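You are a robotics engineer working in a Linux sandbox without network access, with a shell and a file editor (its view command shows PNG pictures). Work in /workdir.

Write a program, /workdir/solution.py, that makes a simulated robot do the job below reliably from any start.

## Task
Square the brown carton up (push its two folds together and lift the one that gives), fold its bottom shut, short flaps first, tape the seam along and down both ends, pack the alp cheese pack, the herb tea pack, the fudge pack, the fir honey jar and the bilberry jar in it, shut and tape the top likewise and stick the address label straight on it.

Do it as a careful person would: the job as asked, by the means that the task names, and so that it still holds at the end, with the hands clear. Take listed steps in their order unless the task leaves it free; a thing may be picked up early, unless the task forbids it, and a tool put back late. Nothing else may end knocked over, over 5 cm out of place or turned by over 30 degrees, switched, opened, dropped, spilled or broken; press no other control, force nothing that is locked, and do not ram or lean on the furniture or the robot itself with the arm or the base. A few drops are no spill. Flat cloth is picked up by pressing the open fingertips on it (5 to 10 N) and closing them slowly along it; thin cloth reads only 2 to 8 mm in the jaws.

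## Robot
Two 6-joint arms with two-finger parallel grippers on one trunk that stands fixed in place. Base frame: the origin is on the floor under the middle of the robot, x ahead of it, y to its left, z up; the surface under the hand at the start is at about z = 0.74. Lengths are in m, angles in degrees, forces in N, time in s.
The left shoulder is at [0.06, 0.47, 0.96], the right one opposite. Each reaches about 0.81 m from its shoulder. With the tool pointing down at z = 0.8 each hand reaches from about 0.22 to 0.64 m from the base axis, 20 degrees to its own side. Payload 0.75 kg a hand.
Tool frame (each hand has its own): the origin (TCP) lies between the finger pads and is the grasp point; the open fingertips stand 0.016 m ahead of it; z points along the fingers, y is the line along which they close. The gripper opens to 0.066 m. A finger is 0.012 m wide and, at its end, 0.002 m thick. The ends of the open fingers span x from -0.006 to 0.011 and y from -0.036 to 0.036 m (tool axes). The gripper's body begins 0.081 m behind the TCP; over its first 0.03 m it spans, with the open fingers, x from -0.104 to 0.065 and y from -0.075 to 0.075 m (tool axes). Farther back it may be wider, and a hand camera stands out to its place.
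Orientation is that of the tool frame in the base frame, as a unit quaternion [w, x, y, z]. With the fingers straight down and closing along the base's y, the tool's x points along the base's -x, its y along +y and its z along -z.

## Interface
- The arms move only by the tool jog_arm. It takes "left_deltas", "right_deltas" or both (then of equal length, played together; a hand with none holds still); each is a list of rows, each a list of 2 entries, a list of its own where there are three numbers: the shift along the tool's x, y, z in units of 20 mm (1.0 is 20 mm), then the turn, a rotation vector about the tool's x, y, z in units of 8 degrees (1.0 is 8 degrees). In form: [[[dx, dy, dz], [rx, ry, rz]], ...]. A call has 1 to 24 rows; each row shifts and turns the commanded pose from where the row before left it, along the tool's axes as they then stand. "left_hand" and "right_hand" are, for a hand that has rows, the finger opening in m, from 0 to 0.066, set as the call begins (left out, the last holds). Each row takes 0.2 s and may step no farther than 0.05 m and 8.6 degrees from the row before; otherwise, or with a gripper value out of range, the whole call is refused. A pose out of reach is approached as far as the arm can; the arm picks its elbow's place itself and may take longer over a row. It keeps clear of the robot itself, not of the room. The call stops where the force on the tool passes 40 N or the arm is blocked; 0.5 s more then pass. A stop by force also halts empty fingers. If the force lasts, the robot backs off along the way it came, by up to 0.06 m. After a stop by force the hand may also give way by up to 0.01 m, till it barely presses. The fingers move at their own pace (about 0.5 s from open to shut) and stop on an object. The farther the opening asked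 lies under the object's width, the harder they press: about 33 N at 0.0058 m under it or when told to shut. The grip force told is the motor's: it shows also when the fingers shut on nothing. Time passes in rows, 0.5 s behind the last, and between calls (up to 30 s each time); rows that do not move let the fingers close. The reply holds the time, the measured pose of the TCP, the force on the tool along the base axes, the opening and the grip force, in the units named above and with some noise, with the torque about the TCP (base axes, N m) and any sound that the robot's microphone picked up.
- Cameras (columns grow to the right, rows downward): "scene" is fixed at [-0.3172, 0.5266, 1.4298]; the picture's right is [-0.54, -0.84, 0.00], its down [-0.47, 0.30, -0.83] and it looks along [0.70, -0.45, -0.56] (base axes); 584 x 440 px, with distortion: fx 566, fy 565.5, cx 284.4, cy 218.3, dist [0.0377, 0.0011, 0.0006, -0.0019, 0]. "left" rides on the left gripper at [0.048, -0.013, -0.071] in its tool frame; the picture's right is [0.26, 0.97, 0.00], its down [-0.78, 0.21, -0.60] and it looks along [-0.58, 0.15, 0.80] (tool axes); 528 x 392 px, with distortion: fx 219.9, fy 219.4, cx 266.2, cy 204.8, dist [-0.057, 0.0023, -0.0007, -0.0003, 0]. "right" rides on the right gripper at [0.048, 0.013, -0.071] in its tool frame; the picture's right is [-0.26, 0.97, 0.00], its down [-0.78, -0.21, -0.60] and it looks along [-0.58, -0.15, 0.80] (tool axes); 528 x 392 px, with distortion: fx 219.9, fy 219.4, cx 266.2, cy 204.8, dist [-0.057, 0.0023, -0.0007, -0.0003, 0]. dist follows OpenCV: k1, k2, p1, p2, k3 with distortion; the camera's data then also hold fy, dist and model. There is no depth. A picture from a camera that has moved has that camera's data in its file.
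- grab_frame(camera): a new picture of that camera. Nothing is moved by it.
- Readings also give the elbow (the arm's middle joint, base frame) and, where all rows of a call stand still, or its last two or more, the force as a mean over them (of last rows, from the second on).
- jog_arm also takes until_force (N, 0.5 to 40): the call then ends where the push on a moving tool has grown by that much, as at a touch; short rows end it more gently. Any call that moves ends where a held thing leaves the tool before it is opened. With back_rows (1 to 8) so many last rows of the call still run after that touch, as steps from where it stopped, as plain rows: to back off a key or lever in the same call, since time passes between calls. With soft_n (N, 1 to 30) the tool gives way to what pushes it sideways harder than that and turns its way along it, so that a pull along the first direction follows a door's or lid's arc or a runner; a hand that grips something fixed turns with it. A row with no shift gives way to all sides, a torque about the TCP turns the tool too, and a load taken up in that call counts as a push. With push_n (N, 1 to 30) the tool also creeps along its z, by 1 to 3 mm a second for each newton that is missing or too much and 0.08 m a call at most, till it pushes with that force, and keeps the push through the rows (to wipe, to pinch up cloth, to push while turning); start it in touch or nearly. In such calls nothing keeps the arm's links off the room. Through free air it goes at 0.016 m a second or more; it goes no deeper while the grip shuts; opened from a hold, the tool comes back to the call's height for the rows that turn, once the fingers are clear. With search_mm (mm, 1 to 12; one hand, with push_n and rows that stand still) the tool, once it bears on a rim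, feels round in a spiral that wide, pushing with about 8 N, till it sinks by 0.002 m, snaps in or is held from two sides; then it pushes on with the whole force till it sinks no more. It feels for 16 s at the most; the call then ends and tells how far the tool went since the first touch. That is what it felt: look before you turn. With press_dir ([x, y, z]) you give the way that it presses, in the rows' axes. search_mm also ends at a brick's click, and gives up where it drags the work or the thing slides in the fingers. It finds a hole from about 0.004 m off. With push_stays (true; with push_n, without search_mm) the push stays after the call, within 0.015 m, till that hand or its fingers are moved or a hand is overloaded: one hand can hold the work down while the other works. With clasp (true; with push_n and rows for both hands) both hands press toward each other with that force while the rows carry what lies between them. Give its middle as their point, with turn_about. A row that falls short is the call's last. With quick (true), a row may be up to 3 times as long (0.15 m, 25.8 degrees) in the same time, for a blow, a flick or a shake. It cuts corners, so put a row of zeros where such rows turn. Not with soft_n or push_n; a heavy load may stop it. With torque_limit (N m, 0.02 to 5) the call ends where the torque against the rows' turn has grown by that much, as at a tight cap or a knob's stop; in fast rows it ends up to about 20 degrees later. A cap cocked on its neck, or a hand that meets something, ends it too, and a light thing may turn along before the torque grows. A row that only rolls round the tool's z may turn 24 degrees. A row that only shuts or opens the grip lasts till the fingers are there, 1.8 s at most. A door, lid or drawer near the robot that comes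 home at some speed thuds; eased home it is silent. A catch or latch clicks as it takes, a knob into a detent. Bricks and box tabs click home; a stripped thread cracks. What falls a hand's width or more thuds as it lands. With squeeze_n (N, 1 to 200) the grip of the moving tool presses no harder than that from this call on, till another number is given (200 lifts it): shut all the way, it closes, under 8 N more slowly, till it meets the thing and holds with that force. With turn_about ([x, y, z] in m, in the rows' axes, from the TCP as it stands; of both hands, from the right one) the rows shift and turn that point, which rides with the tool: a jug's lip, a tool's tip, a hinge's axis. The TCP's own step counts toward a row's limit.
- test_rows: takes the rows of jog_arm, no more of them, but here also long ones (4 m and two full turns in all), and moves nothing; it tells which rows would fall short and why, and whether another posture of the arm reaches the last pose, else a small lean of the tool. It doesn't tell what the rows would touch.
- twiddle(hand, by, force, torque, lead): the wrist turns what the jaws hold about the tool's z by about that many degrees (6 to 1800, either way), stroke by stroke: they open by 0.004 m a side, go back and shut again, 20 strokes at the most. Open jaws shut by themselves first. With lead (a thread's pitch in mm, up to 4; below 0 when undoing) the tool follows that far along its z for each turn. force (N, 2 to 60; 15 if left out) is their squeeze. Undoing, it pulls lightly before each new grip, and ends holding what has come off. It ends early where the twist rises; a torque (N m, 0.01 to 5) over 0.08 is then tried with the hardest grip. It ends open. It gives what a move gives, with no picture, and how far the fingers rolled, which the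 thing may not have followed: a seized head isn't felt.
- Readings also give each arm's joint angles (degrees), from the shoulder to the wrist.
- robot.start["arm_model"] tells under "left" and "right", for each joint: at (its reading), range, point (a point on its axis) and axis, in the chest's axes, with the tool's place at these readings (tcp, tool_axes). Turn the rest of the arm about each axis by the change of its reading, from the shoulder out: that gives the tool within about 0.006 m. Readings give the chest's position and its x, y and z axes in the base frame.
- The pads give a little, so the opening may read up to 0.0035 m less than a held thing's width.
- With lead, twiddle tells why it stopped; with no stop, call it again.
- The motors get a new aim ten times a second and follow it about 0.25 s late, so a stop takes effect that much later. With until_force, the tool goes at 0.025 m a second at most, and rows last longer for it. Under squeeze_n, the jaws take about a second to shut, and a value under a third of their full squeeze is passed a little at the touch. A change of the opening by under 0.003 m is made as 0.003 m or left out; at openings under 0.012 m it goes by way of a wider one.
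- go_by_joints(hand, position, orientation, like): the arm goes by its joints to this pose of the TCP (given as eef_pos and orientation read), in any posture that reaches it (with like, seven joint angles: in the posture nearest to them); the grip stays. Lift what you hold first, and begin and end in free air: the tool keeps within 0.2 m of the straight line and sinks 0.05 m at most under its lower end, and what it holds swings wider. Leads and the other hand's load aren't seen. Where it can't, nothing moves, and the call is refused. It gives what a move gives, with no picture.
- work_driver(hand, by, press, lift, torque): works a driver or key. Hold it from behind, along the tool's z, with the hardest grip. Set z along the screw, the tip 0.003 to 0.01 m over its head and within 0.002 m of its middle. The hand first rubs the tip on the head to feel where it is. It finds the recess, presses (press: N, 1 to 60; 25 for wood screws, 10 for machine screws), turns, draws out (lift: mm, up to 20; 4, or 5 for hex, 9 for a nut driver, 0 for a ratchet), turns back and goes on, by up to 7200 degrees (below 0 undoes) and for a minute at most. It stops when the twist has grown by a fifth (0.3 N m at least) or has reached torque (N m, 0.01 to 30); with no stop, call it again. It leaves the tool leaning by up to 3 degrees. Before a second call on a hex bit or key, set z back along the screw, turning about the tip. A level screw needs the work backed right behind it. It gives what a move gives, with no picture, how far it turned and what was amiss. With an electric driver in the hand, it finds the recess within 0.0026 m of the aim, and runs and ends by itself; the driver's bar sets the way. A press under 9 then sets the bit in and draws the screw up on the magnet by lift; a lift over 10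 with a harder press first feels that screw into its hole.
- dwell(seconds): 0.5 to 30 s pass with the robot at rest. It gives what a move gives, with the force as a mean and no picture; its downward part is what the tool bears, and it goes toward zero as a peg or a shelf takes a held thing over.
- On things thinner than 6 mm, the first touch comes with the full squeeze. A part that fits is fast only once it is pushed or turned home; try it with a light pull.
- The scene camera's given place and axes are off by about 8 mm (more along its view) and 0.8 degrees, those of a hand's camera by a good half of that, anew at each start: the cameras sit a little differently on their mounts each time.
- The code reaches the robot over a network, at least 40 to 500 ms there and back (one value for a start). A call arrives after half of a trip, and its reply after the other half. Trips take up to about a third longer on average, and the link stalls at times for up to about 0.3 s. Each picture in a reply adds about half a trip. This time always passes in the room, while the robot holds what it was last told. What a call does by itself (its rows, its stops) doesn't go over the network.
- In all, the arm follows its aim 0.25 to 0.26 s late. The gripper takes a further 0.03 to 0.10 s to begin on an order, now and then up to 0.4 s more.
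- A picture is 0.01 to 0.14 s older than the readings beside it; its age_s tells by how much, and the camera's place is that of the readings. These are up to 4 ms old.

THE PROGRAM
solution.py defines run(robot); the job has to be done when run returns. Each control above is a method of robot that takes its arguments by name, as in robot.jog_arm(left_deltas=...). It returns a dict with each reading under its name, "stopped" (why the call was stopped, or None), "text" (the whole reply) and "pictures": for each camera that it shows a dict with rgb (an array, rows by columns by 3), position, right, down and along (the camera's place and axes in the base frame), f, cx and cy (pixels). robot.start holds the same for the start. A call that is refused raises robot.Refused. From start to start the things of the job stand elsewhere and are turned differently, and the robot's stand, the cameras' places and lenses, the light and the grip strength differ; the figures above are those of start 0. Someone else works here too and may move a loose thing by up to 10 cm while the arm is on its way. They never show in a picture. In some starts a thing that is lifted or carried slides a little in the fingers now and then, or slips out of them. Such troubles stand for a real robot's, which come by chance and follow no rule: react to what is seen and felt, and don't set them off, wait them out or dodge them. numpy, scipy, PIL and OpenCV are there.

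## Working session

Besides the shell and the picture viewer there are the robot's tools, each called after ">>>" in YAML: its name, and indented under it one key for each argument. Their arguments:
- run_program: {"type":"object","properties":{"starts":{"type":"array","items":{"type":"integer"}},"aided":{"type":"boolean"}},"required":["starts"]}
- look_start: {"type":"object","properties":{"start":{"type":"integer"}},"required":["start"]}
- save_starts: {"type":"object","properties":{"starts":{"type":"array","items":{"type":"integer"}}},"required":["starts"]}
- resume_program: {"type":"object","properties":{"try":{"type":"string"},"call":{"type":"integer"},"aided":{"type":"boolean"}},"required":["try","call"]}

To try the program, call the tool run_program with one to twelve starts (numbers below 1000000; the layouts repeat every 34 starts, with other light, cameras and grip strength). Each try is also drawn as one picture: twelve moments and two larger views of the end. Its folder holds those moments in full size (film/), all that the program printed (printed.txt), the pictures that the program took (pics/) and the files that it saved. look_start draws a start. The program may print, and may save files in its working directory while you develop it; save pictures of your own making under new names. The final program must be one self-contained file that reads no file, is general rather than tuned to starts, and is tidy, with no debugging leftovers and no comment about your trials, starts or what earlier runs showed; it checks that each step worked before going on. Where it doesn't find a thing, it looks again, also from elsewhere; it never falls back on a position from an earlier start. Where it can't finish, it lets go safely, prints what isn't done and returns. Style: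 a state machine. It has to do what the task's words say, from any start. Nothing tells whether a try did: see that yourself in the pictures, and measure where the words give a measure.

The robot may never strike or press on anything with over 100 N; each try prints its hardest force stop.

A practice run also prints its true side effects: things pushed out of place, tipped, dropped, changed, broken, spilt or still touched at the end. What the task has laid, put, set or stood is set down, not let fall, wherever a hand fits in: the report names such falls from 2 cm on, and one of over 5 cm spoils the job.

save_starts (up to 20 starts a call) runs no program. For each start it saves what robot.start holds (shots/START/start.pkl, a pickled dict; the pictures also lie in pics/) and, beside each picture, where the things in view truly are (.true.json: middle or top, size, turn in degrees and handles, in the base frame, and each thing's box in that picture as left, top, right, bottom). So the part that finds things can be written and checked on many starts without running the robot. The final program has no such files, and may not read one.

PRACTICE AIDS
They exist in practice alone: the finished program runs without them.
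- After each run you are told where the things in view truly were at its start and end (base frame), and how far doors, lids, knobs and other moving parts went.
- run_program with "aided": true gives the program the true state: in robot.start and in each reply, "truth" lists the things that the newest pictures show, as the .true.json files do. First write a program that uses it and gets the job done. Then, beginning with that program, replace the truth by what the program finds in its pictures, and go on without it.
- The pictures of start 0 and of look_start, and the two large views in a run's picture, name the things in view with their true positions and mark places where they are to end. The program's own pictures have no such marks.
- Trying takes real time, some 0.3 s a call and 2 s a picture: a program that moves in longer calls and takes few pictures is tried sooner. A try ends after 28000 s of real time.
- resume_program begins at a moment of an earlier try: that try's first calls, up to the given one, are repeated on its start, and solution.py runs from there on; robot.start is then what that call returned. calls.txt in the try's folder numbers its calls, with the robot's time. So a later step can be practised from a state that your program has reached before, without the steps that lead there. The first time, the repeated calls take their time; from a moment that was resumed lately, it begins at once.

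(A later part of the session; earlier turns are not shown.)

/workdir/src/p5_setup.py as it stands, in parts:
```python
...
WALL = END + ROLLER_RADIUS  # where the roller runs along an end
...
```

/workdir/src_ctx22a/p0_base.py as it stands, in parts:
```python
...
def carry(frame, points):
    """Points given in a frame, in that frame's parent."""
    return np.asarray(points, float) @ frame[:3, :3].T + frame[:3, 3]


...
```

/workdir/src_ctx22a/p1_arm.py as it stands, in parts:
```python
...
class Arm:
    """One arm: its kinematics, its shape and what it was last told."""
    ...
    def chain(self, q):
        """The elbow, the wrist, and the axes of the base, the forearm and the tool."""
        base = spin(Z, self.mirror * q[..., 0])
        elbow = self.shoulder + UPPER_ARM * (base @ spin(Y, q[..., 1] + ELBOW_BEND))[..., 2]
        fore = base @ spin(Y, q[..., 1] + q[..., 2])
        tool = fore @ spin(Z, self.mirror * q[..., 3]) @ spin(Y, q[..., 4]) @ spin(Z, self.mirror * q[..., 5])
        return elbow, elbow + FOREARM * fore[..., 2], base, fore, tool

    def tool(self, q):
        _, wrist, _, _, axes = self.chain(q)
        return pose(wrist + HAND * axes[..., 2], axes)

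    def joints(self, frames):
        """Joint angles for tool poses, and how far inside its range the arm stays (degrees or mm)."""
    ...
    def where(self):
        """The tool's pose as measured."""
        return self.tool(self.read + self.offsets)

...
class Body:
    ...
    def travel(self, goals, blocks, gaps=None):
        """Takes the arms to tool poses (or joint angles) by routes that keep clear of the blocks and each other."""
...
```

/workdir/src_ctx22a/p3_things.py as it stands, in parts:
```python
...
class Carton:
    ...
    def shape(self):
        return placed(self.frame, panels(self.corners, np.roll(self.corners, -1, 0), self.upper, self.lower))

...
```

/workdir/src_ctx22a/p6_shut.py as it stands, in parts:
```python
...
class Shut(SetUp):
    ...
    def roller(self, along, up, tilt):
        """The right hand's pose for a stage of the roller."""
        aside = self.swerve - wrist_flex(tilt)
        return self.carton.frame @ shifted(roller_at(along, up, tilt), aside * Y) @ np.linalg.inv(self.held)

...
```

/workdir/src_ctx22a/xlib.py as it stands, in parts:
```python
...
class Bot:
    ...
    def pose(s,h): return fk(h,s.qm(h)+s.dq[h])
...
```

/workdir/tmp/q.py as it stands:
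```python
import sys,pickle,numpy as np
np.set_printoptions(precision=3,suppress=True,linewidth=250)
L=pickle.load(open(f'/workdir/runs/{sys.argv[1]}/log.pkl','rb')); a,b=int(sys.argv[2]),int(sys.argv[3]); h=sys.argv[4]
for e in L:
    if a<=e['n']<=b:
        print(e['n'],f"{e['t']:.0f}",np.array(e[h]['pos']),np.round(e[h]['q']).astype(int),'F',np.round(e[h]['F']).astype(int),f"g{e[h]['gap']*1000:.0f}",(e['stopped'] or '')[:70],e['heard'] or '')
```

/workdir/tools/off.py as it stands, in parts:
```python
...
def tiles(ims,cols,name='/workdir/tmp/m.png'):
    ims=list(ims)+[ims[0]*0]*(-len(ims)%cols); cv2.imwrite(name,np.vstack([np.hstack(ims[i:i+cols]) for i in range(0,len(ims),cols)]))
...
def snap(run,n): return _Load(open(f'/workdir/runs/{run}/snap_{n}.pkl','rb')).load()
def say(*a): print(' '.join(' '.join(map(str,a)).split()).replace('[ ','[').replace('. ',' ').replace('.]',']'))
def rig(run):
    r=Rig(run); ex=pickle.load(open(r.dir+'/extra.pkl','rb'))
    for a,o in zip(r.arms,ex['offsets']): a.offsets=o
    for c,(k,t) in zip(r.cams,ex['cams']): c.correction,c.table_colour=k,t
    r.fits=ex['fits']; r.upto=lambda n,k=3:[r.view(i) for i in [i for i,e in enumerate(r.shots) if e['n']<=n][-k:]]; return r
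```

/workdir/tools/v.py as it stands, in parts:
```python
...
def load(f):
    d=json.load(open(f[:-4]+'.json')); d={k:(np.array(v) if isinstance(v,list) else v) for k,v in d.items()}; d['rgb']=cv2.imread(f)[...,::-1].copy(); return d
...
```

```bash
cd /workdir; sed -n 1,224p src/p6_shut.py; sed -n 273,350p src/p6_shut.py
```

```text
# ---------------------------------------------------------------- shutting and taping

FLAP_OPTIONS = list(itertools.product((0, -0.025, 0.025), (-0.1, 0.1, 0.35, 0.65), (-0.25, 0, 0.25, 0.5, 0.8), range(0, 360, 45)))
SHORT_DOWN = 85             # from this angle on a short flap lets the long ones pass over it
SHORT_LOW = 62              # from this one on it can be held down for them
LONG_OVER = 35              # from this angle on a long flap keeps the short ones down
LONG_DOWN = 45              # from this angle on the open hand comes down on both long flaps
SPRUNG = 52                 # where the long flaps spring back to
TOP_SWERVE = 0.008          # how far the roller is thrown aside as the push turns from the end to the top
SHUT = vec(89, SPRUNG, 89, SPRUNG), np.full(4, 90.0)        # the flaps before and after they are taped
TAPE_COURSE = {"far end": (np.linspace(vec(-END, 0, TOP - 0.016), vec(-END, 0, TOP - 0.036), 4), -X),
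               "seam": (np.linspace(vec(-0.108, 0, TOP), vec(0.108, 0, TOP), 19), Z),
               "near end": (np.linspace(vec(END, 0, TOP - 0.016), vec(END, 0, TOP - 0.036), 4), X)}


def fingertip_on(point, normal, axes):
    """The pose in which the shut fingertips just touch a board whose middle plane passes through a point."""
    return at_tip(point + (BOARD / 2 + np.abs(normal @ axes[:, :2]) @ (0.006, 0.002)) * normal, axes)


def long_stages(first, last):
    return [(angle, np.interp(angle, (-40, 0), (0.075, 0.055))) for angle in np.linspace(first - 4, last, 10)]


def push_side(stages):
    """1 where a flap is pushed from outside, -1 where it is pushed from inside."""
    return 1 if stages[-1][0] >= stages[0][0] else -1


def flap_dislike(along, out, aside, roll):
    return 4 * abs(along) + 0.5 * np.hypot(out, aside) + 0.3 * (roll % 90 > 0)


def wedge(across, aside, roll):
    """The open hand in the carton's frame, one fingertip on the far short flap, the other finger's back on the near one."""
    axes = axes_from(-Z - 0.58 * X + aside * Y, X - 0.58 * Z)
    return at_tip(vec(-0.051, across, HINGES[0] - 0.005) + OPEN / 2 * axes[:, 1], axes @ spin(Z, roll))


def gun_turns():
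    """The poses in which the tape gun is turned before it is tilted. Tipped past upright, it would swing in the jaws."""
    return [pose((0.42, -0.33, 1.06), gun_grip((0, 0, yaw))[:3, :3]) for yaw in (-60, -118)]


def stripe_contrast(view, frame, points, normal):
    """How much the hue differs from that on either side, at points on a face of the carton. NaN where they don't show."""
    across = vec(-0.042, -0.011, 0.011, 0.042) + vec(-0.008, 0, 0.008)[:, None]
    spots = carry(frame, points[:, None, None] + across[..., None] * Y)
    pixels, tones = view.pixels(within(view.frame(), spots)), view.tones()
    hues = np.stack([view.sample(tones[..., k], pixels) for k in (0, 1)], -1)
    facing = unit(view.frame()[:3, 3] - spots[:, 1, 1]) @ frame[:3, :3] @ normal > 0.3
    contrast = np.linalg.norm(hues[:, :, 1:3] - hues[:, :, ::3].mean(2, keepdims=True), axis=-1).min(2).max(1)
    return np.where(facing & (view.sample(view.open, pixels) > 0.9).all((1, 2)), contrast, np.nan)


class Shut(SetUp):
    """The steps that fold the flaps at the carton's upper end and tape them down."""

    swerve = 0.0            # how far beside the seam the roller is aimed, so that it runs on it

    def ways_to_push(self, arm, flap, stages):
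        """The ranked ways for a hand to push a flap through stages: its angles, each with the radius that is pushed."""
        def way(*option):
            start, *hands = self.finger_way(arm, flap, stages, *option)
            return [shifted(start, 0.04 * Z), *hands, shifted(hands[4], 0.05 * Z)]

        others = [block for k, block in enumerate(self.carton.panel_blocks[:8]) if k % 4 != flap]
        return self.ranked(arm, way, FLAP_OPTIONS, self.blocks(carton=False) + others, flap_dislike, gap=0)

    def push_flaps(self, pushes, force, hold, chosen=None):
        """Pushes two facing flaps at once, so that the pushes cancel, and holds them while their creases set.

        pushes holds the flap and its stages for each hand.
        """
        body = self.body

        def away(arm, stage):
            flap, stages = pushes[arm]
            return push_side(stages) * self.carton.normal(flap, stages[stage][0])

        chosen = chosen or self.choose_pair(*(self.ways_to_push(arm, *pushes[arm]) for arm in self.arms), (0, 0),
                                            lambda left, right: 25 * abs(left[0] - right[0]))
        ways = {arm: self.finger_way(arm, *pushes[arm], *option) for arm, option in chosen.items()}
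        self.approach({arm: way.pop(0) for arm, way in ways.items()}, dict.fromkeys(ways, 0), dict.fromkeys(ways, 0.04 * Z),
                      self.confirm_carton)
        try:
            body.move({arm: way[:-2] for arm, way in ways.items()}, step=0.01, rest=0)
            body.move({arm: way[-2:] for arm, way in ways.items()}, step=0.01, rest=hold,
                      push={arm: -force * away(arm, -1) for arm in ways})
        except Trouble:
            reached = min(np.linalg.norm((way - arm.where)[:, :3, 3], axis=1).argmin() for arm, way in ways.items())
            body.move({arm: way[reached::-1] for arm, way in ways.items()}, step=0.008, push=dict.fromkeys(ways, 0 * Z))
            raise
        say('held', true_box(), [((a.where - a.target)[:3, 3] * 1000).round() for a in self.arms])
        body.move({arm: way[-2:3:-1] for arm, way in ways.items()}, step=0.015, rest=0, push=dict.fromkeys(ways, 0 * Z))
        body.move({arm: shifted(arm.target, 0.05 * Z + 0.01 * away(arm, 4)) for arm in ways})

    def finger_way(self, arm, flap, stages, along, out, aside, roll):
        """The shut hand clear of a flap's edge, then behind the flap at each stage. It leans outward and toward its shoulder."""
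        carton, side = self.carton, push_side(stages)
        outward, crease = carton.outward(flap), carton.outward(flap + 1)
        crease = crease * np.sign(crease @ (arm.shoulder - carton.frame[:3, 3]))

        def axes(angle):
            lean = out * np.interp(angle, (90, 140), (1, 0.6)) * outward + aside * np.interp(angle, (20, 95), (1, flap % 2)) * crease
            return axes_from(-Z - lean, carton.outward(roll / 90))

        hands = [fingertip_on(carton.on_flap(flap, angle, radius, along), side * carton.normal(flap, angle), axes(angle))
                 for angle, radius in stages]
        first = stages[0][0]
        return [shifted(hands[0], 0.015 * side * carton.normal(flap, first) + 0.022 * max(-side * sin(first), 0) * outward), *hands]

    def push_short_flaps(self, deepest):
        stages = [(angle, np.interp(angle, (-20, 10, 90, 115), (0.075, 0.06, 0.06, 0.042)))
                  for angle in np.linspace(min(self.carton.upper[::2]) - 6, deepest, 10)]
        self.push_flaps({self.left: (0, stages), self.right: (2, stages)}, 2, 22)
        self.carton.upper[::2], self.carton.shear = 0.56 * deepest, 90
        self.measure_flaps(0, 2)

    def fold_short_flaps(self):
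        """Folds them in far past level, since they spring back by two fifths. The goods limit that at the top."""
        self.measure_flaps(0, 2)
        for deepest, enough in ((137, SHORT_LOW), (141, SHORT_LOW)) if self.upright else ((155, 90), (158, 100), (158, SHORT_DOWN)):
            if min(self.carton.upper[::2]) < enough:
                self.push_short_flaps(deepest)
        if min(self.carton.upper[::2]) < SHORT_LOW:
            raise Trouble("the short flaps don't stay down")

    def tuck(self):
        """Holds both short flaps down with the open left hand while the right one brings a long flap over them."""
        body, left, right = self.body, self.left, self.right
        frame, stages = self.carton.frame, long_stages(self.carton.upper[1], 84)

        def way(*option):
            return [shifted(frame @ wedge(*option), up * Z) for up in [0.07] + [0] * (len(stages) + 1)]

        blocks = self.blocks(carton=False) + [replace(self.carton, upper=self.carton.upper - 15).panel_blocks[k] for k in (0, 3, 7)]
        blocks += [replace(self.carton, upper=np.full(4, angle)).panel_blocks[5] for angle in (30, 50, 70)]
        wedges = self.ranked(left, way, itertools.product((-0.033, -0.024), (-0.1, 0.05, 0.2, 0.35), ROLLS), blocks, gap=OPEN)
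        chosen = self.choose_pair(wedges, self.ways_to_push(right, 1, stages), (OPEN, 0))
        self.approach({left: way(*chosen[left])[1]}, {left: OPEN}, {left: 0.07 * Z}, self.confirm_carton, 0.008)
        body.stay(left, rows=2, push={left: -3 * Z})
        self.carton.upper[::2] = 95
        self.push_flaps({right: (1, stages)}, 2, 10, {right: chosen[right]})
        body.move({left: shifted(left.target, 0.08 * Z)}, step=0.012, push={left: 0 * Z})
        self.carton.upper[:3] = 87, 48, 87
        self.measure_flaps(1, 3)
        if self.carton.upper[1] < LONG_OVER:
            raise Trouble("the long flap does not stay over the short ones", then="fold_short_flaps")

    def push_long_flaps(self):
        """Folds both at once. Where one is ahead, the empty carton would give way, so that hand only backs its wall."""
        least, flaps = min(self.carton.upper[1::2]), {self.left: 3, self.right: 1}
        folded = [flap for flap in (1, 3) if self.upright or self.carton.upper[flap] < least + 12]
        self.push_flaps({arm: (flap, long_stages(least, 91) if flap in folded else [(0, -0.012)] * 10)
                         for arm, flap in flaps.items()}, 7 if len(folded) == 2 else 2, 12)
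        self.carton.upper[folded] = SPRUNG

    def fold_long_flaps(self):
        self.measure_flaps(1, 3)
        if max(self.carton.upper[1::2]) < LONG_OVER:
            if self.upright:
                self.tuck()
            elif self.attempt:
                self.push_short_flaps(158)
        for _ in range(3):
            if min(self.carton.upper[1::2]) < LONG_DOWN:
                self.push_long_flaps()
                self.measure_flaps(1, 3)
            if max(self.carton.upper[1::2]) < LONG_OVER:
                break
        if min(self.carton.upper[1::2]) < LONG_DOWN:
            raise Trouble("the long flaps don't stay down")
        self.carton.upper[::2] = 89

    def hold_gun(self, held):
        """Notes how the tape gun sits in the right hand, or that it has left it."""
        self.held = held
        self.right.hold(*() if held is None else (held, GUN_BALLS, GUN_WEIGHT, 96))
        self.right.push_point = FINGERTIP * Z if held is None else carry(held, ROLLER)

    def lose_gun(self):
        """Notes that the tape gun has slipped out of the hand, to be sought below it."""
        frame = self.right.where @ self.held
        self.gun.place, self.gun.slipped = vec(*frame[:2, 3], azimuth(frame[:3, 0])), True
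        self.loose.append(self.gun)
        self.hold_gun(None)

    def gun_arc(self):
        """The hand's way up from the lying tape gun, round its nose while that still rests on the table."""
        arc = [shifted(gun_grip(self.gun.place), ahead * heading(self.gun.place[2]) + up * Z)
               for ahead, up in ((0, 0), (0.003, 0.03), (0.02, 0.09), (0.05, 0.15), (0.05, 0.25))]
        return arc[:2] + [self.right.leaned_in(hand, min(hand[2, 3] - TABLE, 0.18)) for hand in arc[2:]]

    def fetch_gun(self):
        """Lifts the tape gun in a light grip, so that it swings nose down, and then grips it hard."""
        if self.held is None:
            self.find_gun()
            if not self.in_reach(self.gun):
                self.shift_gun(self.gun_place())
            self.take_gun(180)
            self.loose.remove(self.gun)
            self.hold_gun(gun_in_hand())
            self.body.move({self.right: self.gun_arc()[1:-1]}, step=0.015, rest=0, squeeze_n=14)
        self.body.move({self.right: self.gun_arc()[-1]}, step=0.015, rest=5)
        self.body.move({self.right: gun_turns()}, step=0.02, rest=0, squeeze_n=200)

    def return_gun(self):
        if self.held is None:
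            return
        if self.upright:
            foot = footprints([self.carton.frame])
            homes = [(cost + crowding(foot, gun_room(gun))[0], gun.place) for gun, cost in self.homes() if self.in_reach(gun)]
            self.gun.place = min(homes + [(1.5, self.gun.place)], key=lambda home: home[0])[1]
        right, arc = self.right, self.gun_arc()
        self.travel({right: gun_turns()[-1]})
        self.body.move({right: [gun_turns()[0], arc[-1]]}, step=0.02, rest=0)
        self.body.move({right: arc[-2::-1]}, step=0.01, rest=3)
        self.hold_gun(None)
        self.loose.append(self.gun)
        self.leave_gun()

                                   self.blocks(carton=False), gap=gap, other=other)[0]
        self.approach({left: shifted(goal, 0.008 * Z)}, {left: gap}, {left: 0.06 * Z}, step=0.01)
        self.body.move({left: shifted(goal, 0.003 * Z)}, rows=4, rest=2, push={left: -force * Z})

    def lift_left(self):
        left = self.left
        self.body.move({left: shifted(left.where, 0.02 * Z) @ pose(-0.04 * Z)}, step=0.01, push={left: 0 * Z})

    def roll(self, stages, force, step=0.006, rest=1):
        """Leads the roller through stages (along, up, tilt), pushing along and up with the two forces given.

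        Tells how far along and up it has got.
        """
        right, axes = self.right, self.carton.frame[:3, :3]
        self.body.move({right: [self.roller(*stage) for stage in stages]}, step=step, turn=3, rest=rest,
                       push={right: axes @ (force[0], 0, force[1])})
        along, aside, up = within(self.carton.frame, carry(right.where, right.push_point))
        self.swerve = np.clip(self.swerve - 0.5 * (aside + wrist_flex(stages[-1][2])), -0.015, 0.015)
        say(np.round(stages[-1], 3), self.body.reply.get('heard') or '', self.snap('scene') and true_gun(self))
        return along, up - TOP

    def round_edge(self, stages, force, passed):
        """Moves the pressed roller on by small steps till it rolls round an edge. Tells whether that was felt."""
        return any(passed(*self.roll([stage], force, rest=0)) for stage in stages)

    def tape(self):
        """Holds the long flaps down and draws the tape up the far end, along the seam and down the near end."""
        if self.held is None:
            return "fetch_gun"
        self.swerve = 0.0
        self.travel({self.right: self.roller(-WALL - 0.04, -0.02, 0)})
        self.sight_gun()
        if self.taping_costs([self.carton.frame])[0] > 1.2:
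            raise Trouble("the carton has got out of the tape gun's reach", then="return_gun")
        self.press_down([at_tip(vec(0.08, 0, TOP), axes_from(-Z - lean * X, Y) @ spin(Z, roll))
                         for lean in (0.55, 0.4) for roll in ROLLS], OPEN, 8, self.sweep([(-0.045, ROLLER_RADIUS, 8)]))
        try:
            self.lay_tape()
        except Trouble:
            self.tear_off()
            raise
        self.lift_left()

    def tear_off(self):
        """Takes the tape gun up and away while the left hand still holds the carton, which cuts the tape."""
        right = self.right
        outward = unit((carry(right.where, right.push_point) - self.carton.frame[:3, 3]) * (1, 1, 0))
        self.body.move({right: [right.drawn_in(shifted(right.where, 0.015 * outward + up * Z)) for up in (0.015, 0.07, 0.13)]},
                       step=0.012, push={right: 0 * Z})

    def lay_tape(self):
        body, right, wall, top = self.body, self.right, WALL, ROLLER_RADIUS
        self.roll([(-wall - 0.012, -LEG - 0.004, -3)], (0, 0), 0.012)
        body.trim(right, tolerance=0.003)
        self.roll([(-wall, -LEG + 0.012, -3)], (6, 0), 0.003, 2)
        pressed, _ = self.roll([(-wall, -0.008, 0)], (6, 0))
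        if not self.round_edge([(-wall + 1.5 * max(up - 0.008, 0), up, 0) for up in np.arange(-0.002, 0.03, 0.0025)], (6, 0),
                               lambda along, _: along > pressed + 0.01):
            raise Trouble("the roller does not get round the carton's edge")
        self.carton.upper[:] = 90
        self.swerve -= TOP_SWERVE
        self.roll([(-0.075, top, 6)], (0, -8), 0.012)
        self.roll([(-0.04, top, 8)], (0, -8))
        self.lift_left()
        self.press_down([at_tip(vec(0, -0.066, TOP), leaning(lean, toward) @ spin(Z, roll))
                         for lean, toward in ((42, -65), (48, -75)) for roll in ROLLS], 0, 5,
                        self.sweep([(-0.04, top, 8), (0.02, top, 20), (0.07, top, 32)]))
        for along, tilt in (0.02, 20), (0.07, 34):
            self.roll([(along, top, tilt)], (0, -8))
        _, level = self.roll([(0.115, top, 54)], (0, -8))
        self.round_edge([(along, top, 58) for along in np.arange(0.12, 0.156, 0.004)], (0, -7.5), lambda _, up: up < level - 0.008)
        for up in -0.012, -0.025, -0.04, -LEG:
            self.roll([(wall, up, 63)], (-4.5, 0), 0.005)
        self.roll([(wall + 0.012, -LEG, 63)], (0, 0), 0.004, 0)
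        self.roll([(wall + 0.03, -0.04, 52), (wall + 0.04, -0.01, 40)], (0, 0), 0.008)
        self.roll([(wall + 0.035, 0.02, 32), (wall + 0.02, 0.05, 25), (wall - 0.01, 0.08, 20)], (0, 0), 0.012)
```

```bash
cd /workdir; sed -n '224,238p;260,266p' runs/098_start140/printed.txt | cut -c1-175; python3 tmp/q.py 098_start140 692 706 right; python3 tmp/q.py 098_start140 759 764 right; python3 tmp/q.py 098_start140 834 843 right; python3 tmp/q.py 098_start140 697 697 left; ls runs/098_start140/film; grep -n "^697\|^ *697" runs/098_start140/calls.txt | cut -c1-200
```

```text
[667 1345s] [-0.04 0.012 8 ] rip true [-46 3 16] own [-44 2 9] box [355 -22 797] 153 90 F [-2 -6 5] [-3 2 14]
[673 1361s] [0.02 0.012 20 ] rip, rip, rip true [12 0 17] own [13 -1 9] box [355 -21 797] 153 90 F [-2 5 0] [1 -1 8]
[675 1366s] [0.07 0.012 34 ] rip, rip true [64 -1 15] own [64 -2 6] box [355 -21 797] 153 90 F [-3 5 1] [1 -1 9]
[677 1372s] [0.115 0.012 54 ] rip, rip, rip true [112 -5 14] own [112 -7 3] box [355 -21 797] 153 90 F [-5 5 1] [0 -1 9]
[679 1374s] [0.12 0.012 58 ] true [118 -4 13] own [116 -8 2] box [355 -21 797] 153 90 F [-5 5 1] [0 -2 9]
[681 1376s] [0.124 0.012 58 ] true [123 -4 13] own [121 -8 2] box [355 -21 797] 153 90 F [-6 5 1] [2 -1 9]
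[683 1378s] [0.128 0.012 58 ] true [127 -4 14] own [123 -8 3] box [355 -21 797] 153 90 F [-6 6 1] [1 -1 9]
[685 1380s] [0.132 0.012 58 ] true [140 -2 -4] own [137 -7 -8] box [355 -21 797] 153 90 F [-3 6 -4] [1 -1 8]
[687 1383s] [0.136 -0.012 63 ] rip true [139 -3 -8] own [125 -11 1] box [355 -21 797] 153 90 F [-0 7 -5] [0 -0 8]
[689 1386s] [0.136 -0.025 63 ] rip true [139 -4 -18] own [125 -12 -9] box [356 -21 797] 153 90 F [2 6 -2] [-1 -0 7]
[691 1388s] [0.136 -0.04 63 ] true [139 -5 -30] own [124 -14 -22] box [356 -21 797] 153 90 F [5 4 -2] [-0 -2 8]
[693 1390s] [0.136 -0.054 63 ] rip true [140 -7 -48] own [124 -15 -39] box [356 -22 797] 153 90 F [6 3 -2] [-1 0 7]
[695 1393s] [0.148 -0.054 63 ] true [148 -15 -48] own [132 -21 -40] box [356 -22 797] 153 90 F [-7 8 -3] [-0 -2 8]
While trying to tape the seam: the arm stopped: stopped in row 7 (right hand): the arm was blocked; the commanded pose is now the measured one.
[697 1399s] TROUBLE [('tape', 2229), ('lay_tape', 2266), ('roll', 2206)]
[751 1497s] [0.132 0.012 58 ] true [139 -3 1] own [135 -7 -7] box [355 -21 797] 153 90 F [-4 6 -2] [-2 1 7]
[753 1501s] [0.136 -0.012 63 ] rip true [138 -3 -1] own [124 -11 4] box [355 -21 797] 153 90 F [2 5 -3] [-3 1 8]
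[755 1503s] [0.136 -0.025 63 ] true [139 -2 -12] own [124 -11 -7] box [355 -21 797] 153 90 F [2 6 -2] [-1 2 7]
[757 1506s] [0.136 -0.04 63 ] rip true [139 -5 -25] own [124 -14 -19] box [355 -21 797] 153 90 F [6 3 -1] [-1 1 8]
[759 1508s] [0.136 -0.054 63 ] rip true [139 -5 -40] own [123 -15 -35] box [356 -22 797] 153 90 F [6 5 -2] [-3 1 8]
[761 1510s] [0.148 -0.054 63 ] true [149 -12 -46] own [133 -21 -41] box [356 -22 797] 153 90 F [-4 5 -2] [1 -0 9]
While trying to tape the seam: the arm stopped: stopped in row 6 (right hand): the arm was blocked; the commanded pose is now the measured one.
692 1390 [0.09  0.138 0.926] [106  59   0  49 -77  85  27] F [-6  0 -2] g23  rip
694 1393 [0.086 0.145 0.928] [106  61   0  45 -76  85  27] F [  3 -10  -3] g23  
696 1395 [0.089 0.134 0.911] [105  56   0  53 -72  81  31] F [ 2 -8 -2] g22 stopped in row 7 (right hand): the arm was blocked; the commanded pose snap, rip
697 1399 [0.075 0.136 1.031] [107  54   0  35 -72  91   7] F [ 0 -1 -6] g22  snap
698 1401 [0.072 0.138 1.034] [107  55   0  33 -73  91   1] F [ 0  4 -2] g22  
699 1403 [0.036 0.126 1.047] [111  55   0  30 -73  95   0] F [  4 -10  -6] g22  
700 1405 [0.036 0.126 1.047] [111  55   0  30 -73  95   0] F [ 4 -8 -4] g22  
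701 1406 [0.036 0.126 1.047] [111  55   0  30 -73  95   0] F [ 3 -8 -4] g22  
702 1409 [0.193 0.115 1.   ] [ 95  56   0  32 -65  94  -4] F [-1  4 -3] g22 stopped in row 8 (right hand): the arm was blocked; the commanded pose 
703 1411 [0.194 0.115 1.004] [ 95  56   0  32 -66  94  -9] F [ 0  3 -4] g22  
704 1413 [0.159 0.113 1.025] [ 98  59   0  23 -67  99 -13] F [  1 -10  -5] g22  
705 1414 [0.159 0.113 1.025] [ 98  59   0  23 -67  99 -13] F [ 1 -8 -4] g22  
706 1416 [0.159 0.113 1.025] [ 98  59   0  23 -67 100 -13] F [ 1 -8 -5] g22  
760 1510 [0.083 0.144 0.931] [106  60   0  45 -77  86  27] F [ 2 -6 -2] g23  
762 1513 [0.086 0.135 0.911] [106  57   0  52 -73  82  31] F [ 3 -6 -2] g22 stopped in row 6 (right hand): the arm was blocked; the commanded pose 
763 1516 [0.072 0.135 1.035] [107  53   0  37 -73  90   7] F [ 1  0 -6] g22  snap
764 1518 [0.069 0.134 1.043] [108  53   0  36 -74  91   3] F [ 0 -2 -2] g22  
835 1636 [0.084 0.137 0.918] [106  59   0  50 -77  84  27] F [-7  1 -2] g23  
837 1639 [0.081 0.143 0.918] [106  61   0  46 -77  85  27] F [ 3 -9 -3] g23  
839 1643 [0.104 0.121 1.008] [102  39   0  60 -61  75  31] F [-2  9 -4] g22  
841 1648 [0.208 0.072 1.129] [ 86  20   0  62 -36  68  16] F [-1  0 -6] g22  snap
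843 1651 [0.208 0.072 1.132] [ 86  20   0  61 -36  68  16] F [-1  2 -5] g22  
697 1399 [0.385 0.051 0.868] [ 37  33   0  94  63  51 -13] F [0 0 0] g0  snap
00_0s.png
01_1333s.png
02_1455s.png
03_1504s.png
04_1576s.png
05_1610s.png
06_1625s.png
07_1639s.png
08_1691s.png
09_1727s.png
10_1771s.png
11_1849s.png
697:697 1398.9 s jog_arm
```

```bash
cd /workdir; cat > tmp/a5.py <<'E'
exec(open('/workdir/tools/off.py').read())
run='098_start140'
r=rig(run); job=snap(run,637)
ims=[]
for k,e in enumerate(r.shots):
    if e['n'] in(693,695,761,838,840): ims.append(cv2.resize(cv2.imread(r.files[k])[130:400,180:540],None,fx=1.3,fy=1.3))
ims.append(cv2.resize(cv2.imread(r.dir+'/film/03_1504s.png'),ims[0].shape[1::-1]))
tiles(ims,3)
L={e['n']:e for e in pickle.load(open(r.dir+'/log.pkl','rb'))}
for n in 692,694,696,760,762,835,837,839,701,702:
    e=L[n]['right']; say(n,e['aim'].round(),np.round(e['q']),e['off'].round(1))
E
python3 tmp/a5.py; grep -n "gun \[" runs/098_start140/printed.txt | cut -c1-200; grep -h "blocked" runs/*/printed.txt | cut -c1-90 | sort | uniq -c | sort -rn | head -20
```

```text
692 [103 60 42 -71 83 29] [106 59 0 49 -77 85 27] [-1.2 -0.5 0.3 3 -1 -1.2]
694 [104 63 36 -71 85 26] [106 61 0 45 -76 85 27] [-1.2 -0.5 0.3 3 -1 -1.2]
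696 [99 39 54 -54 76 30] [105 56 0 53 -72 81 31] [-1.2 -0.5 0.3 3 -1 -1.2]
760 [105 62 39 -71 85 27] [106 60 0 45 -77 86 27] [-1.2 -0.5 0.3 3 -1 -1.2]
762 [100 38 56 -55 75 31] [106 57 0 52 -73 82 31] [-1.2 -0.5 0.3 3 -1 -1.2]
835 [104 61 41 -71 84 27] [106 59 0 50 -77 84 27] [-1.2 -0.5 0.3 3 -1 -1.2]
837 [104 64 34 -71 86 24] [106 61 0 46 -77 85 27] [-1.2 -0.5 0.3 3 -1 -1.2]
839 [100 40 52 -54 76 29] [102 39 0 60 -61 75 31] [-1.2 -0.5 0.3 3 -1 -1.2]
701 [109 54 32 -69 94 4] [111 55 0 30 -73 95 -0] [-1.2 -0.5 0.3 3 -1 -1.2]
702 [36 30 44 14 77 -27] [95 56 0 32 -65 94 -4] [-1.2 -0.5 0.3 3 -1 -1.2]
4:[43 87s] thing tape gun [0.62 -0.364 2.862] ([0.465, -0.32, 0.769], 3.0)
66:[202 405s] thing tape gun [0.62 -0.364 2.477] ([0.465, -0.32, 0.769], 3.0)
67:[207 413s] confirm tape gun [-0 0] 0.7 334
70:[220 447s] gun [50.754 0.005 0.001 0 -0.001 0 -0.391 0.009 -0.097] 0.91 398 true [-180 4 -10] own [-178 1 -13] box [337 -50 881] 155 50 F [1 2 -5] [-1 1 -3]
95:[284 567s] thing tape gun [0.636 -0.363 3.749] ([0.479, -0.321, 0.769], 3.0)
212:[626 1269s] thing tape gun [0.635 -0.363 3.568] ([0.479, -0.321, 0.769], 3.0)
213:[630 1273s] confirm tape gun [0 0.001] 0.6 314
216:[644 1308s] gun [50.011 0.008 -0 0 -0.001 -0 -0.437 -0.215 0.279] 0.93 396 true [-182 -0 -10] own [-181 -8 -13] box [356 -22 797] 153 50 F [2 3 -4] [-6 1 1]
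245:[714 1432s] gun [49.565 0.007 0.004 0 0.001 0 -0.918 0.033 0.556] 0.86 485 true [-173 -8 -8] own [-175 -7 -15] box [356 -22 797] 153 90 F [-4 -6 -5] [-0 0 -2]
271:[775 1543s] gun [49.559 0.011 0.003 0 -0 0 -0.952 -0.217 1.128] 0.92 443 true [-170 -5 -10] own [-171 -6 -18] box [356 -22 797] 153 90 F [-2 -5 -4] [-1 -0 -3]
300:[852 1676s] thing tape gun [0.644 -0.359 4.017] ([0.488, -0.319, 0.769], 6.0)
      2 stopped: stopped in row 11 (right hand): the arm was blocked (hand on something outside); 
      2 While trying to take up the tape gun: the arm stopped: stopped in row 8 (right hand): the 
      1 stopped: stopped in row 5 (right hand): the arm was blocked (hand on something outside); t
      1 While trying to tape the seam: the arm stopped: stopped in row 8 (right hand): the arm was
      1 While trying to tape the seam: the arm stopped: stopped in row 7 (right hand): the arm was
      1 While trying to tape the seam: the arm stopped: stopped in row 6 (right hand): the arm was
      1 While trying to take up the tape gun: the arm stopped: stopped in row 7 (right hand): the 
      1 EXC Trouble('the arm stopped: stopped in row 16 (left hand): the arm was blocked; the comm
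      1 EXC Trouble('the arm stopped: stopped in row 10 (right hand): the arm was blocked; the com
      1 EXC Trouble('the arm stopped: stopped in row 10 (left hand): the arm was blocked; the comm
```

View /workdir/tmp/m.png

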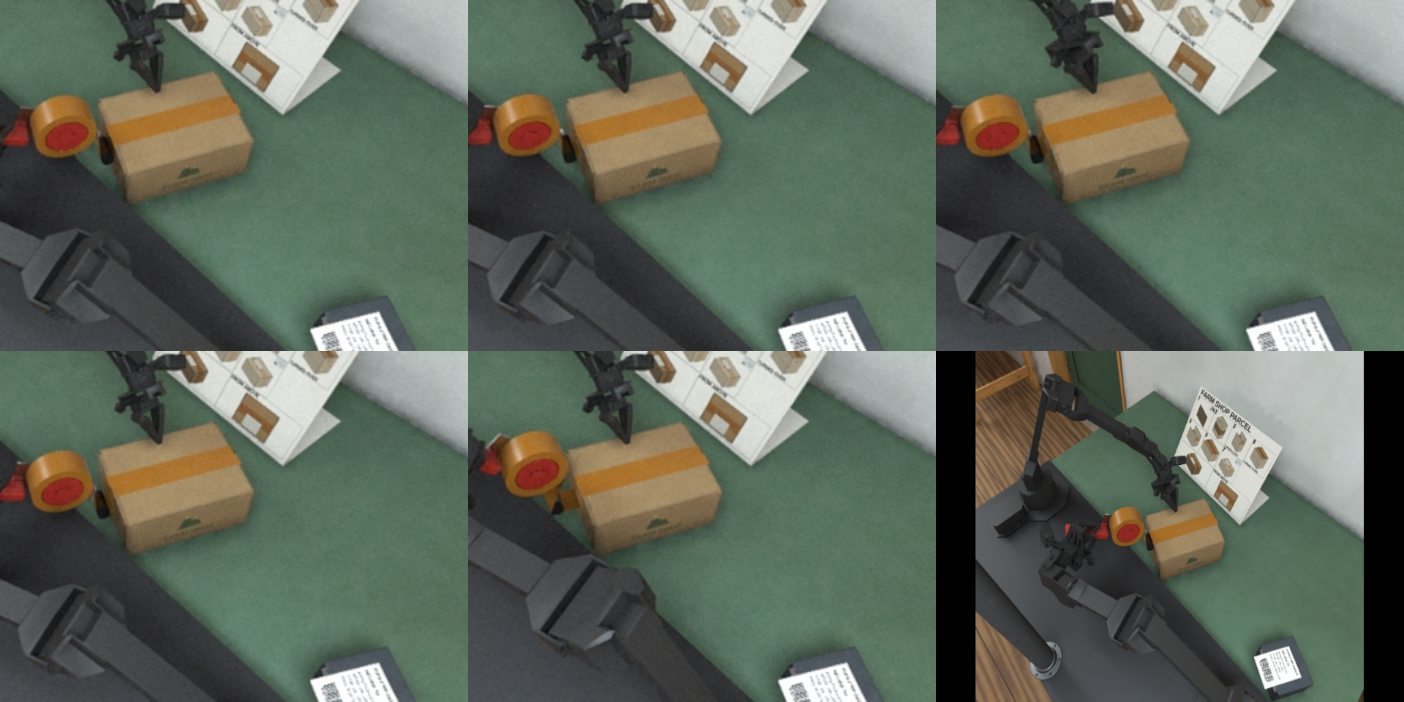

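```bash
cd /workdir; cat > tmp/a6.py <<'E'
exec(open('/workdir/tools/off.py').read())
import re
A=Arm('right')
for d in sorted(glob.glob('/workdir/runs/09[68]_*')+glob.glob('/workdir/runs/08[02]_*')):
    try: L={e['n']:e for e in pickle.load(open(d+'/log.pkl','rb'))}
    except Exception: continue
    txt=open(d+'/printed.txt').read(); out=[]
    for m in re.finditer(r'\[(\d+) \d+s\] \[ ?0.176 -0.01',txt):
        n=int(m[1])-1
        if n not in L: continue
        s=''
        for k in n-2,n:
            e=L[k]['right']; q=np.array(e['q'])[[0,1,3,4,5,6]]; w,x,y,z=e['quat']; rd=A.joints(pose(e['pos'],Rotation.from_quat([x,y,z,w]).as_matrix()))[0]+e['off']
            wr=A.chain(rd)[1]-A.shoulder
            s+=f" r{np.hypot(*wr[:2])*1000:.0f} q{rd[1]:.0f} lag{rd[1]-e['aim'][1]:.1f}/{rd[2]-e['aim'][2]:.1f}"
        out.append(s+f" Fz{L[n+2]['right']['F'][2]:.0f}")
    if out: print(d[-8:],*out,sep=' |')
E
python3 tmp/a6.py; python3 tmp/q.py 098_start140 707 710 right
```

```text
start102 | r542 q44 lag-2.9/8.6 r495 q28 lag-2.1/7.3 Fz-7 | r547 q52 lag-0.5/3.8 r498 q31 lag0.5/3.0 Fz-7
start104 | r555 q47 lag-3.1/9.7 r504 q31 lag-2.6/8.3 Fz-6 | r553 q54 lag-0.6/4.4 r506 q33 lag0.3/3.3 Fz-7
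start107 | r544 q44 lag-2.8/7.8 r496 q29 lag-1.9/6.6 Fz-7 | r547 q52 lag-1.0/4.9 r498 q31 lag-0.2/4.0 Fz-5
start108 | r530 q42 lag-1.7/6.5 r484 q26 lag-1.1/5.1 Fz-7 | r510 q37 lag-1.2/5.3 r461 q21 lag-1.1/5.0 Fz-7 | r534 q50 lag-1.1/5.9 r488 q29 lag-0.4/5.0 Fz-7
start125 | r547 q45 lag-1.5/5.7 r497 q29 lag-1.1/5.3 Fz-7 | r554 q54 lag-1.6/6.6 r508 q33 lag-0.9/5.8 Fz-7
start126 | r553 q47 lag-1.8/7.5 r503 q30 lag-1.5/6.7 Fz-2 | r582 q61 lag-1.5/6.1 r531 q38 lag-0.3/4.4 Fz-7
start127 | r569 q51 lag-2.9/8.6 r518 q34 lag-2.3/7.7 Fz-9 | r561 q55 lag-1.6/5.7 r515 q35 lag-0.1/4.2 Fz-3
start128 | r567 q50 lag-1.4/6.0 r516 q34 lag-0.5/4.6 Fz-7 | r570 q58 lag-0.2/3.8 r520 q36 lag0.4/3.3 Fz-6
start129 | r535 q43 lag-1.6/6.3 r486 q26 lag-1.5/5.9 Fz-8 | r561 q55 lag-0.6/4.3 r515 q34 lag0.3/3.1 Fz-7
start130 | r546 q45 lag-2.2/6.7 r498 q29 lag-1.7/5.9 Fz-9 | r570 q57 lag-0.8/4.1 r524 q37 lag0.1/3.2 Fz-7
start131 | r563 q49 lag-1.8/6.7 r515 q34 lag-0.5/5.3 Fz-9 | r586 q62 lag-5.4/13.8 r539 q40 lag-1.1/6.4 Fz-5
start132 | r545 q45 lag-2.4/8.1 r496 q28 lag-2.0/7.2 Fz-7 | r565 q56 lag-0.7/4.1 r515 q34 lag0.2/3.2 Fz-7
start133 | r538 q43 lag-2.3/7.0 r492 q28 lag-1.6/5.9 Fz-8 | r550 q52 lag-0.9/4.8 r506 q33 lag0.1/3.9 Fz-8
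start134 | r552 q46 lag-2.6/8.6 r506 q31 lag-1.4/6.2 Fz-5 | r577 q60 lag-1.1/4.7 r528 q38 lag0.2/3.8 Fz-7
start135 | r542 q44 lag-1.5/6.5 r490 q27 lag-1.7/6.4 Fz-8 | r583 q61 lag-1.7/6.8 r533 q39 lag-0.2/4.7 Fz-7
start136 | r531 q42 lag-1.7/6.5 r485 q26 lag-1.0/5.8 Fz-7 | r546 q52 lag-2.1/7.3 r502 q32 lag-1.1/5.8 Fz-7
start137 | r545 q45 lag-1.8/7.1 r495 q28 lag-1.8/6.9 Fz-8 | r587 q63 lag-2.0/6.8 r536 q40 lag-0.3/4.1 Fz-6
start139 | r558 q48 lag-2.1/7.6 r509 q32 lag-1.5/6.7 Fz-7 | r564 q56 lag0.1/2.8 r515 q35 lag0.7/2.8 Fz-7
start140 | r542 q44 lag-2.2/7.1 r492 q28 lag-2.0/6.5 Fz-4 | r578 q60 lag-3.9/12.2 r530 q38 lag-1.6/8.4 Fz-6
start141 | r562 q49 lag-2.8/8.6 r513 q33 lag-1.9/7.0 Fz-7 | r550 q53 lag-1.6/6.6 r505 q33 lag-0.4/5.1 Fz-6
start142 | r556 q47 lag-1.6/6.2 r505 q31 lag-1.4/6.4 Fz-8 | r578 q60 lag-0.2/3.9 r530 q38 lag0.8/2.7 Fz-3
start144 | r546 q45 lag-1.5/6.5 r495 q28 lag-1.2/6.0 Fz-7 | r547 q51 lag-0.4/4.0 r499 q31 lag0.3/3.5 Fz-7
start155 | r520 q39 lag-1.7/6.8 r474 q23 lag-1.7/6.5 Fz-7 | r538 q49 lag-0.6/4.1 r491 q29 lag-0.1/3.7 Fz-7
start158 | r554 q47 lag-2.1/7.1 r502 q30 lag-2.5/7.2 Fz-9 | r558 q54 lag-1.2/5.1 r511 q33 lag-0.3/3.5 Fz-7
start163 | r547 q45 lag-2.0/7.5 r496 q28 lag-2.2/7.4 Fz-6 | r561 q55 lag-0.4/4.0 r511 q34 lag0.3/3.1 Fz-7
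707 1422 [ 0.546 -0.103  1.09 ] [ 31  35   0  39  19  76 -30] F [10  6  0] g22  
708 1424 [ 0.548 -0.102  1.033] [ 31  30   0  59  22  59 -38] F [ 8  4 -3] g22  
709 1428 [ 0.547 -0.102  1.034] [ 31  30   0  59  22  59 -38] F [ 7  4 -4] g22  
```

```bash
cd /workdir; cat > tmp/a7.py <<'E'
exec(open('/workdir/tools/off.py').read())
for n in 701,706:
    job=snap('098_start140',n); b=job.body
    def send(states,options):
        for arm,rows in states.items():
            for k in range(0,len(rows),2): say(k,rows[k,:6].round(),arm.tool(rows[k,:6])[:3,3].round(3),'roller',carry(arm.tool(rows[k,6:12]),arm.push_point).round(3))
        raise SystemExit
    b.send=send; job.swerve=0
    say('left',job.left.where[:3,3], 'read',job.right.read.round())
    try: job.travel({job.right: job.roller(-WALL - 0.04, -0.02, 0)})
    except SystemExit: pass
E
python3 tmp/a7.py; python3 - <<'E'
import pickle
L={e['n']:e for e in pickle.load(open('/workdir/runs/098_start140/log.pkl','rb'))}
for n in 696,697,698,702,762,763,839,841: print(n,L[n]['heard'],L[n]['stopped'])
E
sed -n '696,708p' /workdir/runs/098_start140/calls.txt
```

```text
left [0.401 0.085 0.946] read [111 55 31 -73 95 -0]
0 [111 55 30 -73 96 -1] [0.04 0.124 1.051] roller [0.201 0.041 0.936]
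2 [103 55 33 -70 91 -1] [0.113 0.136 1.025] roller [0.264 0.04 0.912]
4 [100 52 33 -69 92 -3] [0.148 0.124 1.055] roller [0.289 0.024 0.92 ]
6 [93 48 32 -65 94 -6] [0.21 0.098 1.086] roller [0.332 -0.017 0.942]
8 [87 44 31 -60 95 -9] [0.263 0.069 1.104] roller [0.362 -0.054 0.949]
10 [80 42 31 -50 96 -9] [0.304 0.047 1.105] roller [0.374 -0.073 0.933]
12 [74 39 30 -41 96 -10] [0.339 0.024 1.11 ] roller [0.38 -0.088 0.923]
14 [67 37 32 -32 94 -11] [0.371 0.004 1.106] roller [0.39 -0.096 0.914]
16 [61 35 33 -23 92 -13] [0.399 -0.015 1.11 ] roller [0.399 -0.101 0.911]
18 [55 33 34 -13 90 -15] [0.425 -0.036 1.119] roller [0.408 -0.103 0.913]
20 [48 31 35 -4 89 -16] [0.448 -0.058 1.133] roller [0.418 -0.103 0.923]
22 [43 29 38 4 84 -20] [0.472 -0.073 1.134] roller [0.438 -0.099 0.922]
24 [37 28 43 11 77 -25] [0.499 -0.085 1.125] roller [0.465 -0.094 0.911]
left [0.405 0.086 0.953] read [98 58 24 -67 99 -13]
0 [98 59 22 -67 100 -14] [0.158 0.112 1.024] roller [0.29 -0.017 0.92 ]
2 [93 54 26 -62 103 -21] [0.199 0.083 1.039] roller [0.315 -0.06 0.933]
4 [87 51 27 -54 104 -23] [0.246 0.062 1.046] roller [0.338 -0.088 0.926]
6 [81 47 28 -47 104 -25] [0.287 0.037 1.055] roller [0.356 -0.114 0.923]
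8 [74 44 29 -39 105 -27] [0.323 0.01 1.066] roller [0.369 -0.137 0.922]
10 [68 40 29 -31 105 -29] [0.353 -0.018 1.079] roller [0.38 -0.159 0.925]
12 [61 38 30 -23 104 -29] [0.383 -0.041 1.085] roller [0.386 -0.17 0.918]
14 [54 37 30 -13 103 -27] [0.411 -0.06 1.087] roller [0.39 -0.171 0.907]
16 [47 36 30 -4 102 -25] [0.438 -0.081 1.093] roller [0.395 -0.167 0.904]
18 [40 35 30 5 99 -24] [0.464 -0.101 1.103] roller [0.405 -0.159 0.908]
20 [34 34 31 15 97 -22] [0.49 -0.124 1.118] roller [0.418 -0.151 0.921]
22 [32 32 37 18 85 -26] [0.517 -0.116 1.113] roller [0.461 -0.123 0.906]
24 [31 30 44 19 73 -31] [0.537 -0.107 1.111] roller [0.503 -0.1 0.897]
696 snap, rip stopped in row 7 (right hand): the arm was blocked; the commanded pose is now the measured one
697 snap None
698 None None
702 None stopped in row 8 (right hand): the arm was blocked; the commanded pose is now the measured one
762 None stopped in row 6 (right hand): the arm was blocked; the commanded pose is now the measured one
763 snap None
839 None None
841 snap None
696 1395.4 s jog_arm
697 1398.9 s jog_arm
698 1400.8 s jog_arm
699 1403.3 s jog_arm
700 1404.7 s jog_arm
701 1406.1 s jog_arm
702 1409.0 s jog_arm
703 1410.9 s jog_arm
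704 1412.9 s jog_arm
705 1414.2 s jog_arm
706 1415.5 s jog_arm
707 1421.7 s jog_arm
708 1423.8 s jog_arm
```

```bash
cd /workdir; ls; wc -l src/*.py; cp -r src src_ctx23a 2>/dev/null; ls -d src_ctx2*
```

```text
exp
pics
runs
shots
sol_ctx20a.py
sol_ctx21a.py
solution.py
src
src_ctx14
src_ctx15
src_ctx16
src_ctx17
src_ctx18
src_ctx19
src_ctx21a
src_ctx22a
start0
tmp
tools
   112 src/dev.py
   123 src/p0_base.py
   382 src/p1_arm.py
   341 src/p2_eye.py
   282 src/p3_things.py
   296 src/p4_cell.py
   511 src/p5_setup.py
   348 src/p6_shut.py
   367 src/p7_pack.py
   144 src/p8_label.py
   106 src/p9_job.py
   241 src/xlib.py
  3253 total
src_ctx21a
src_ctx22a
src_ctx23a
```

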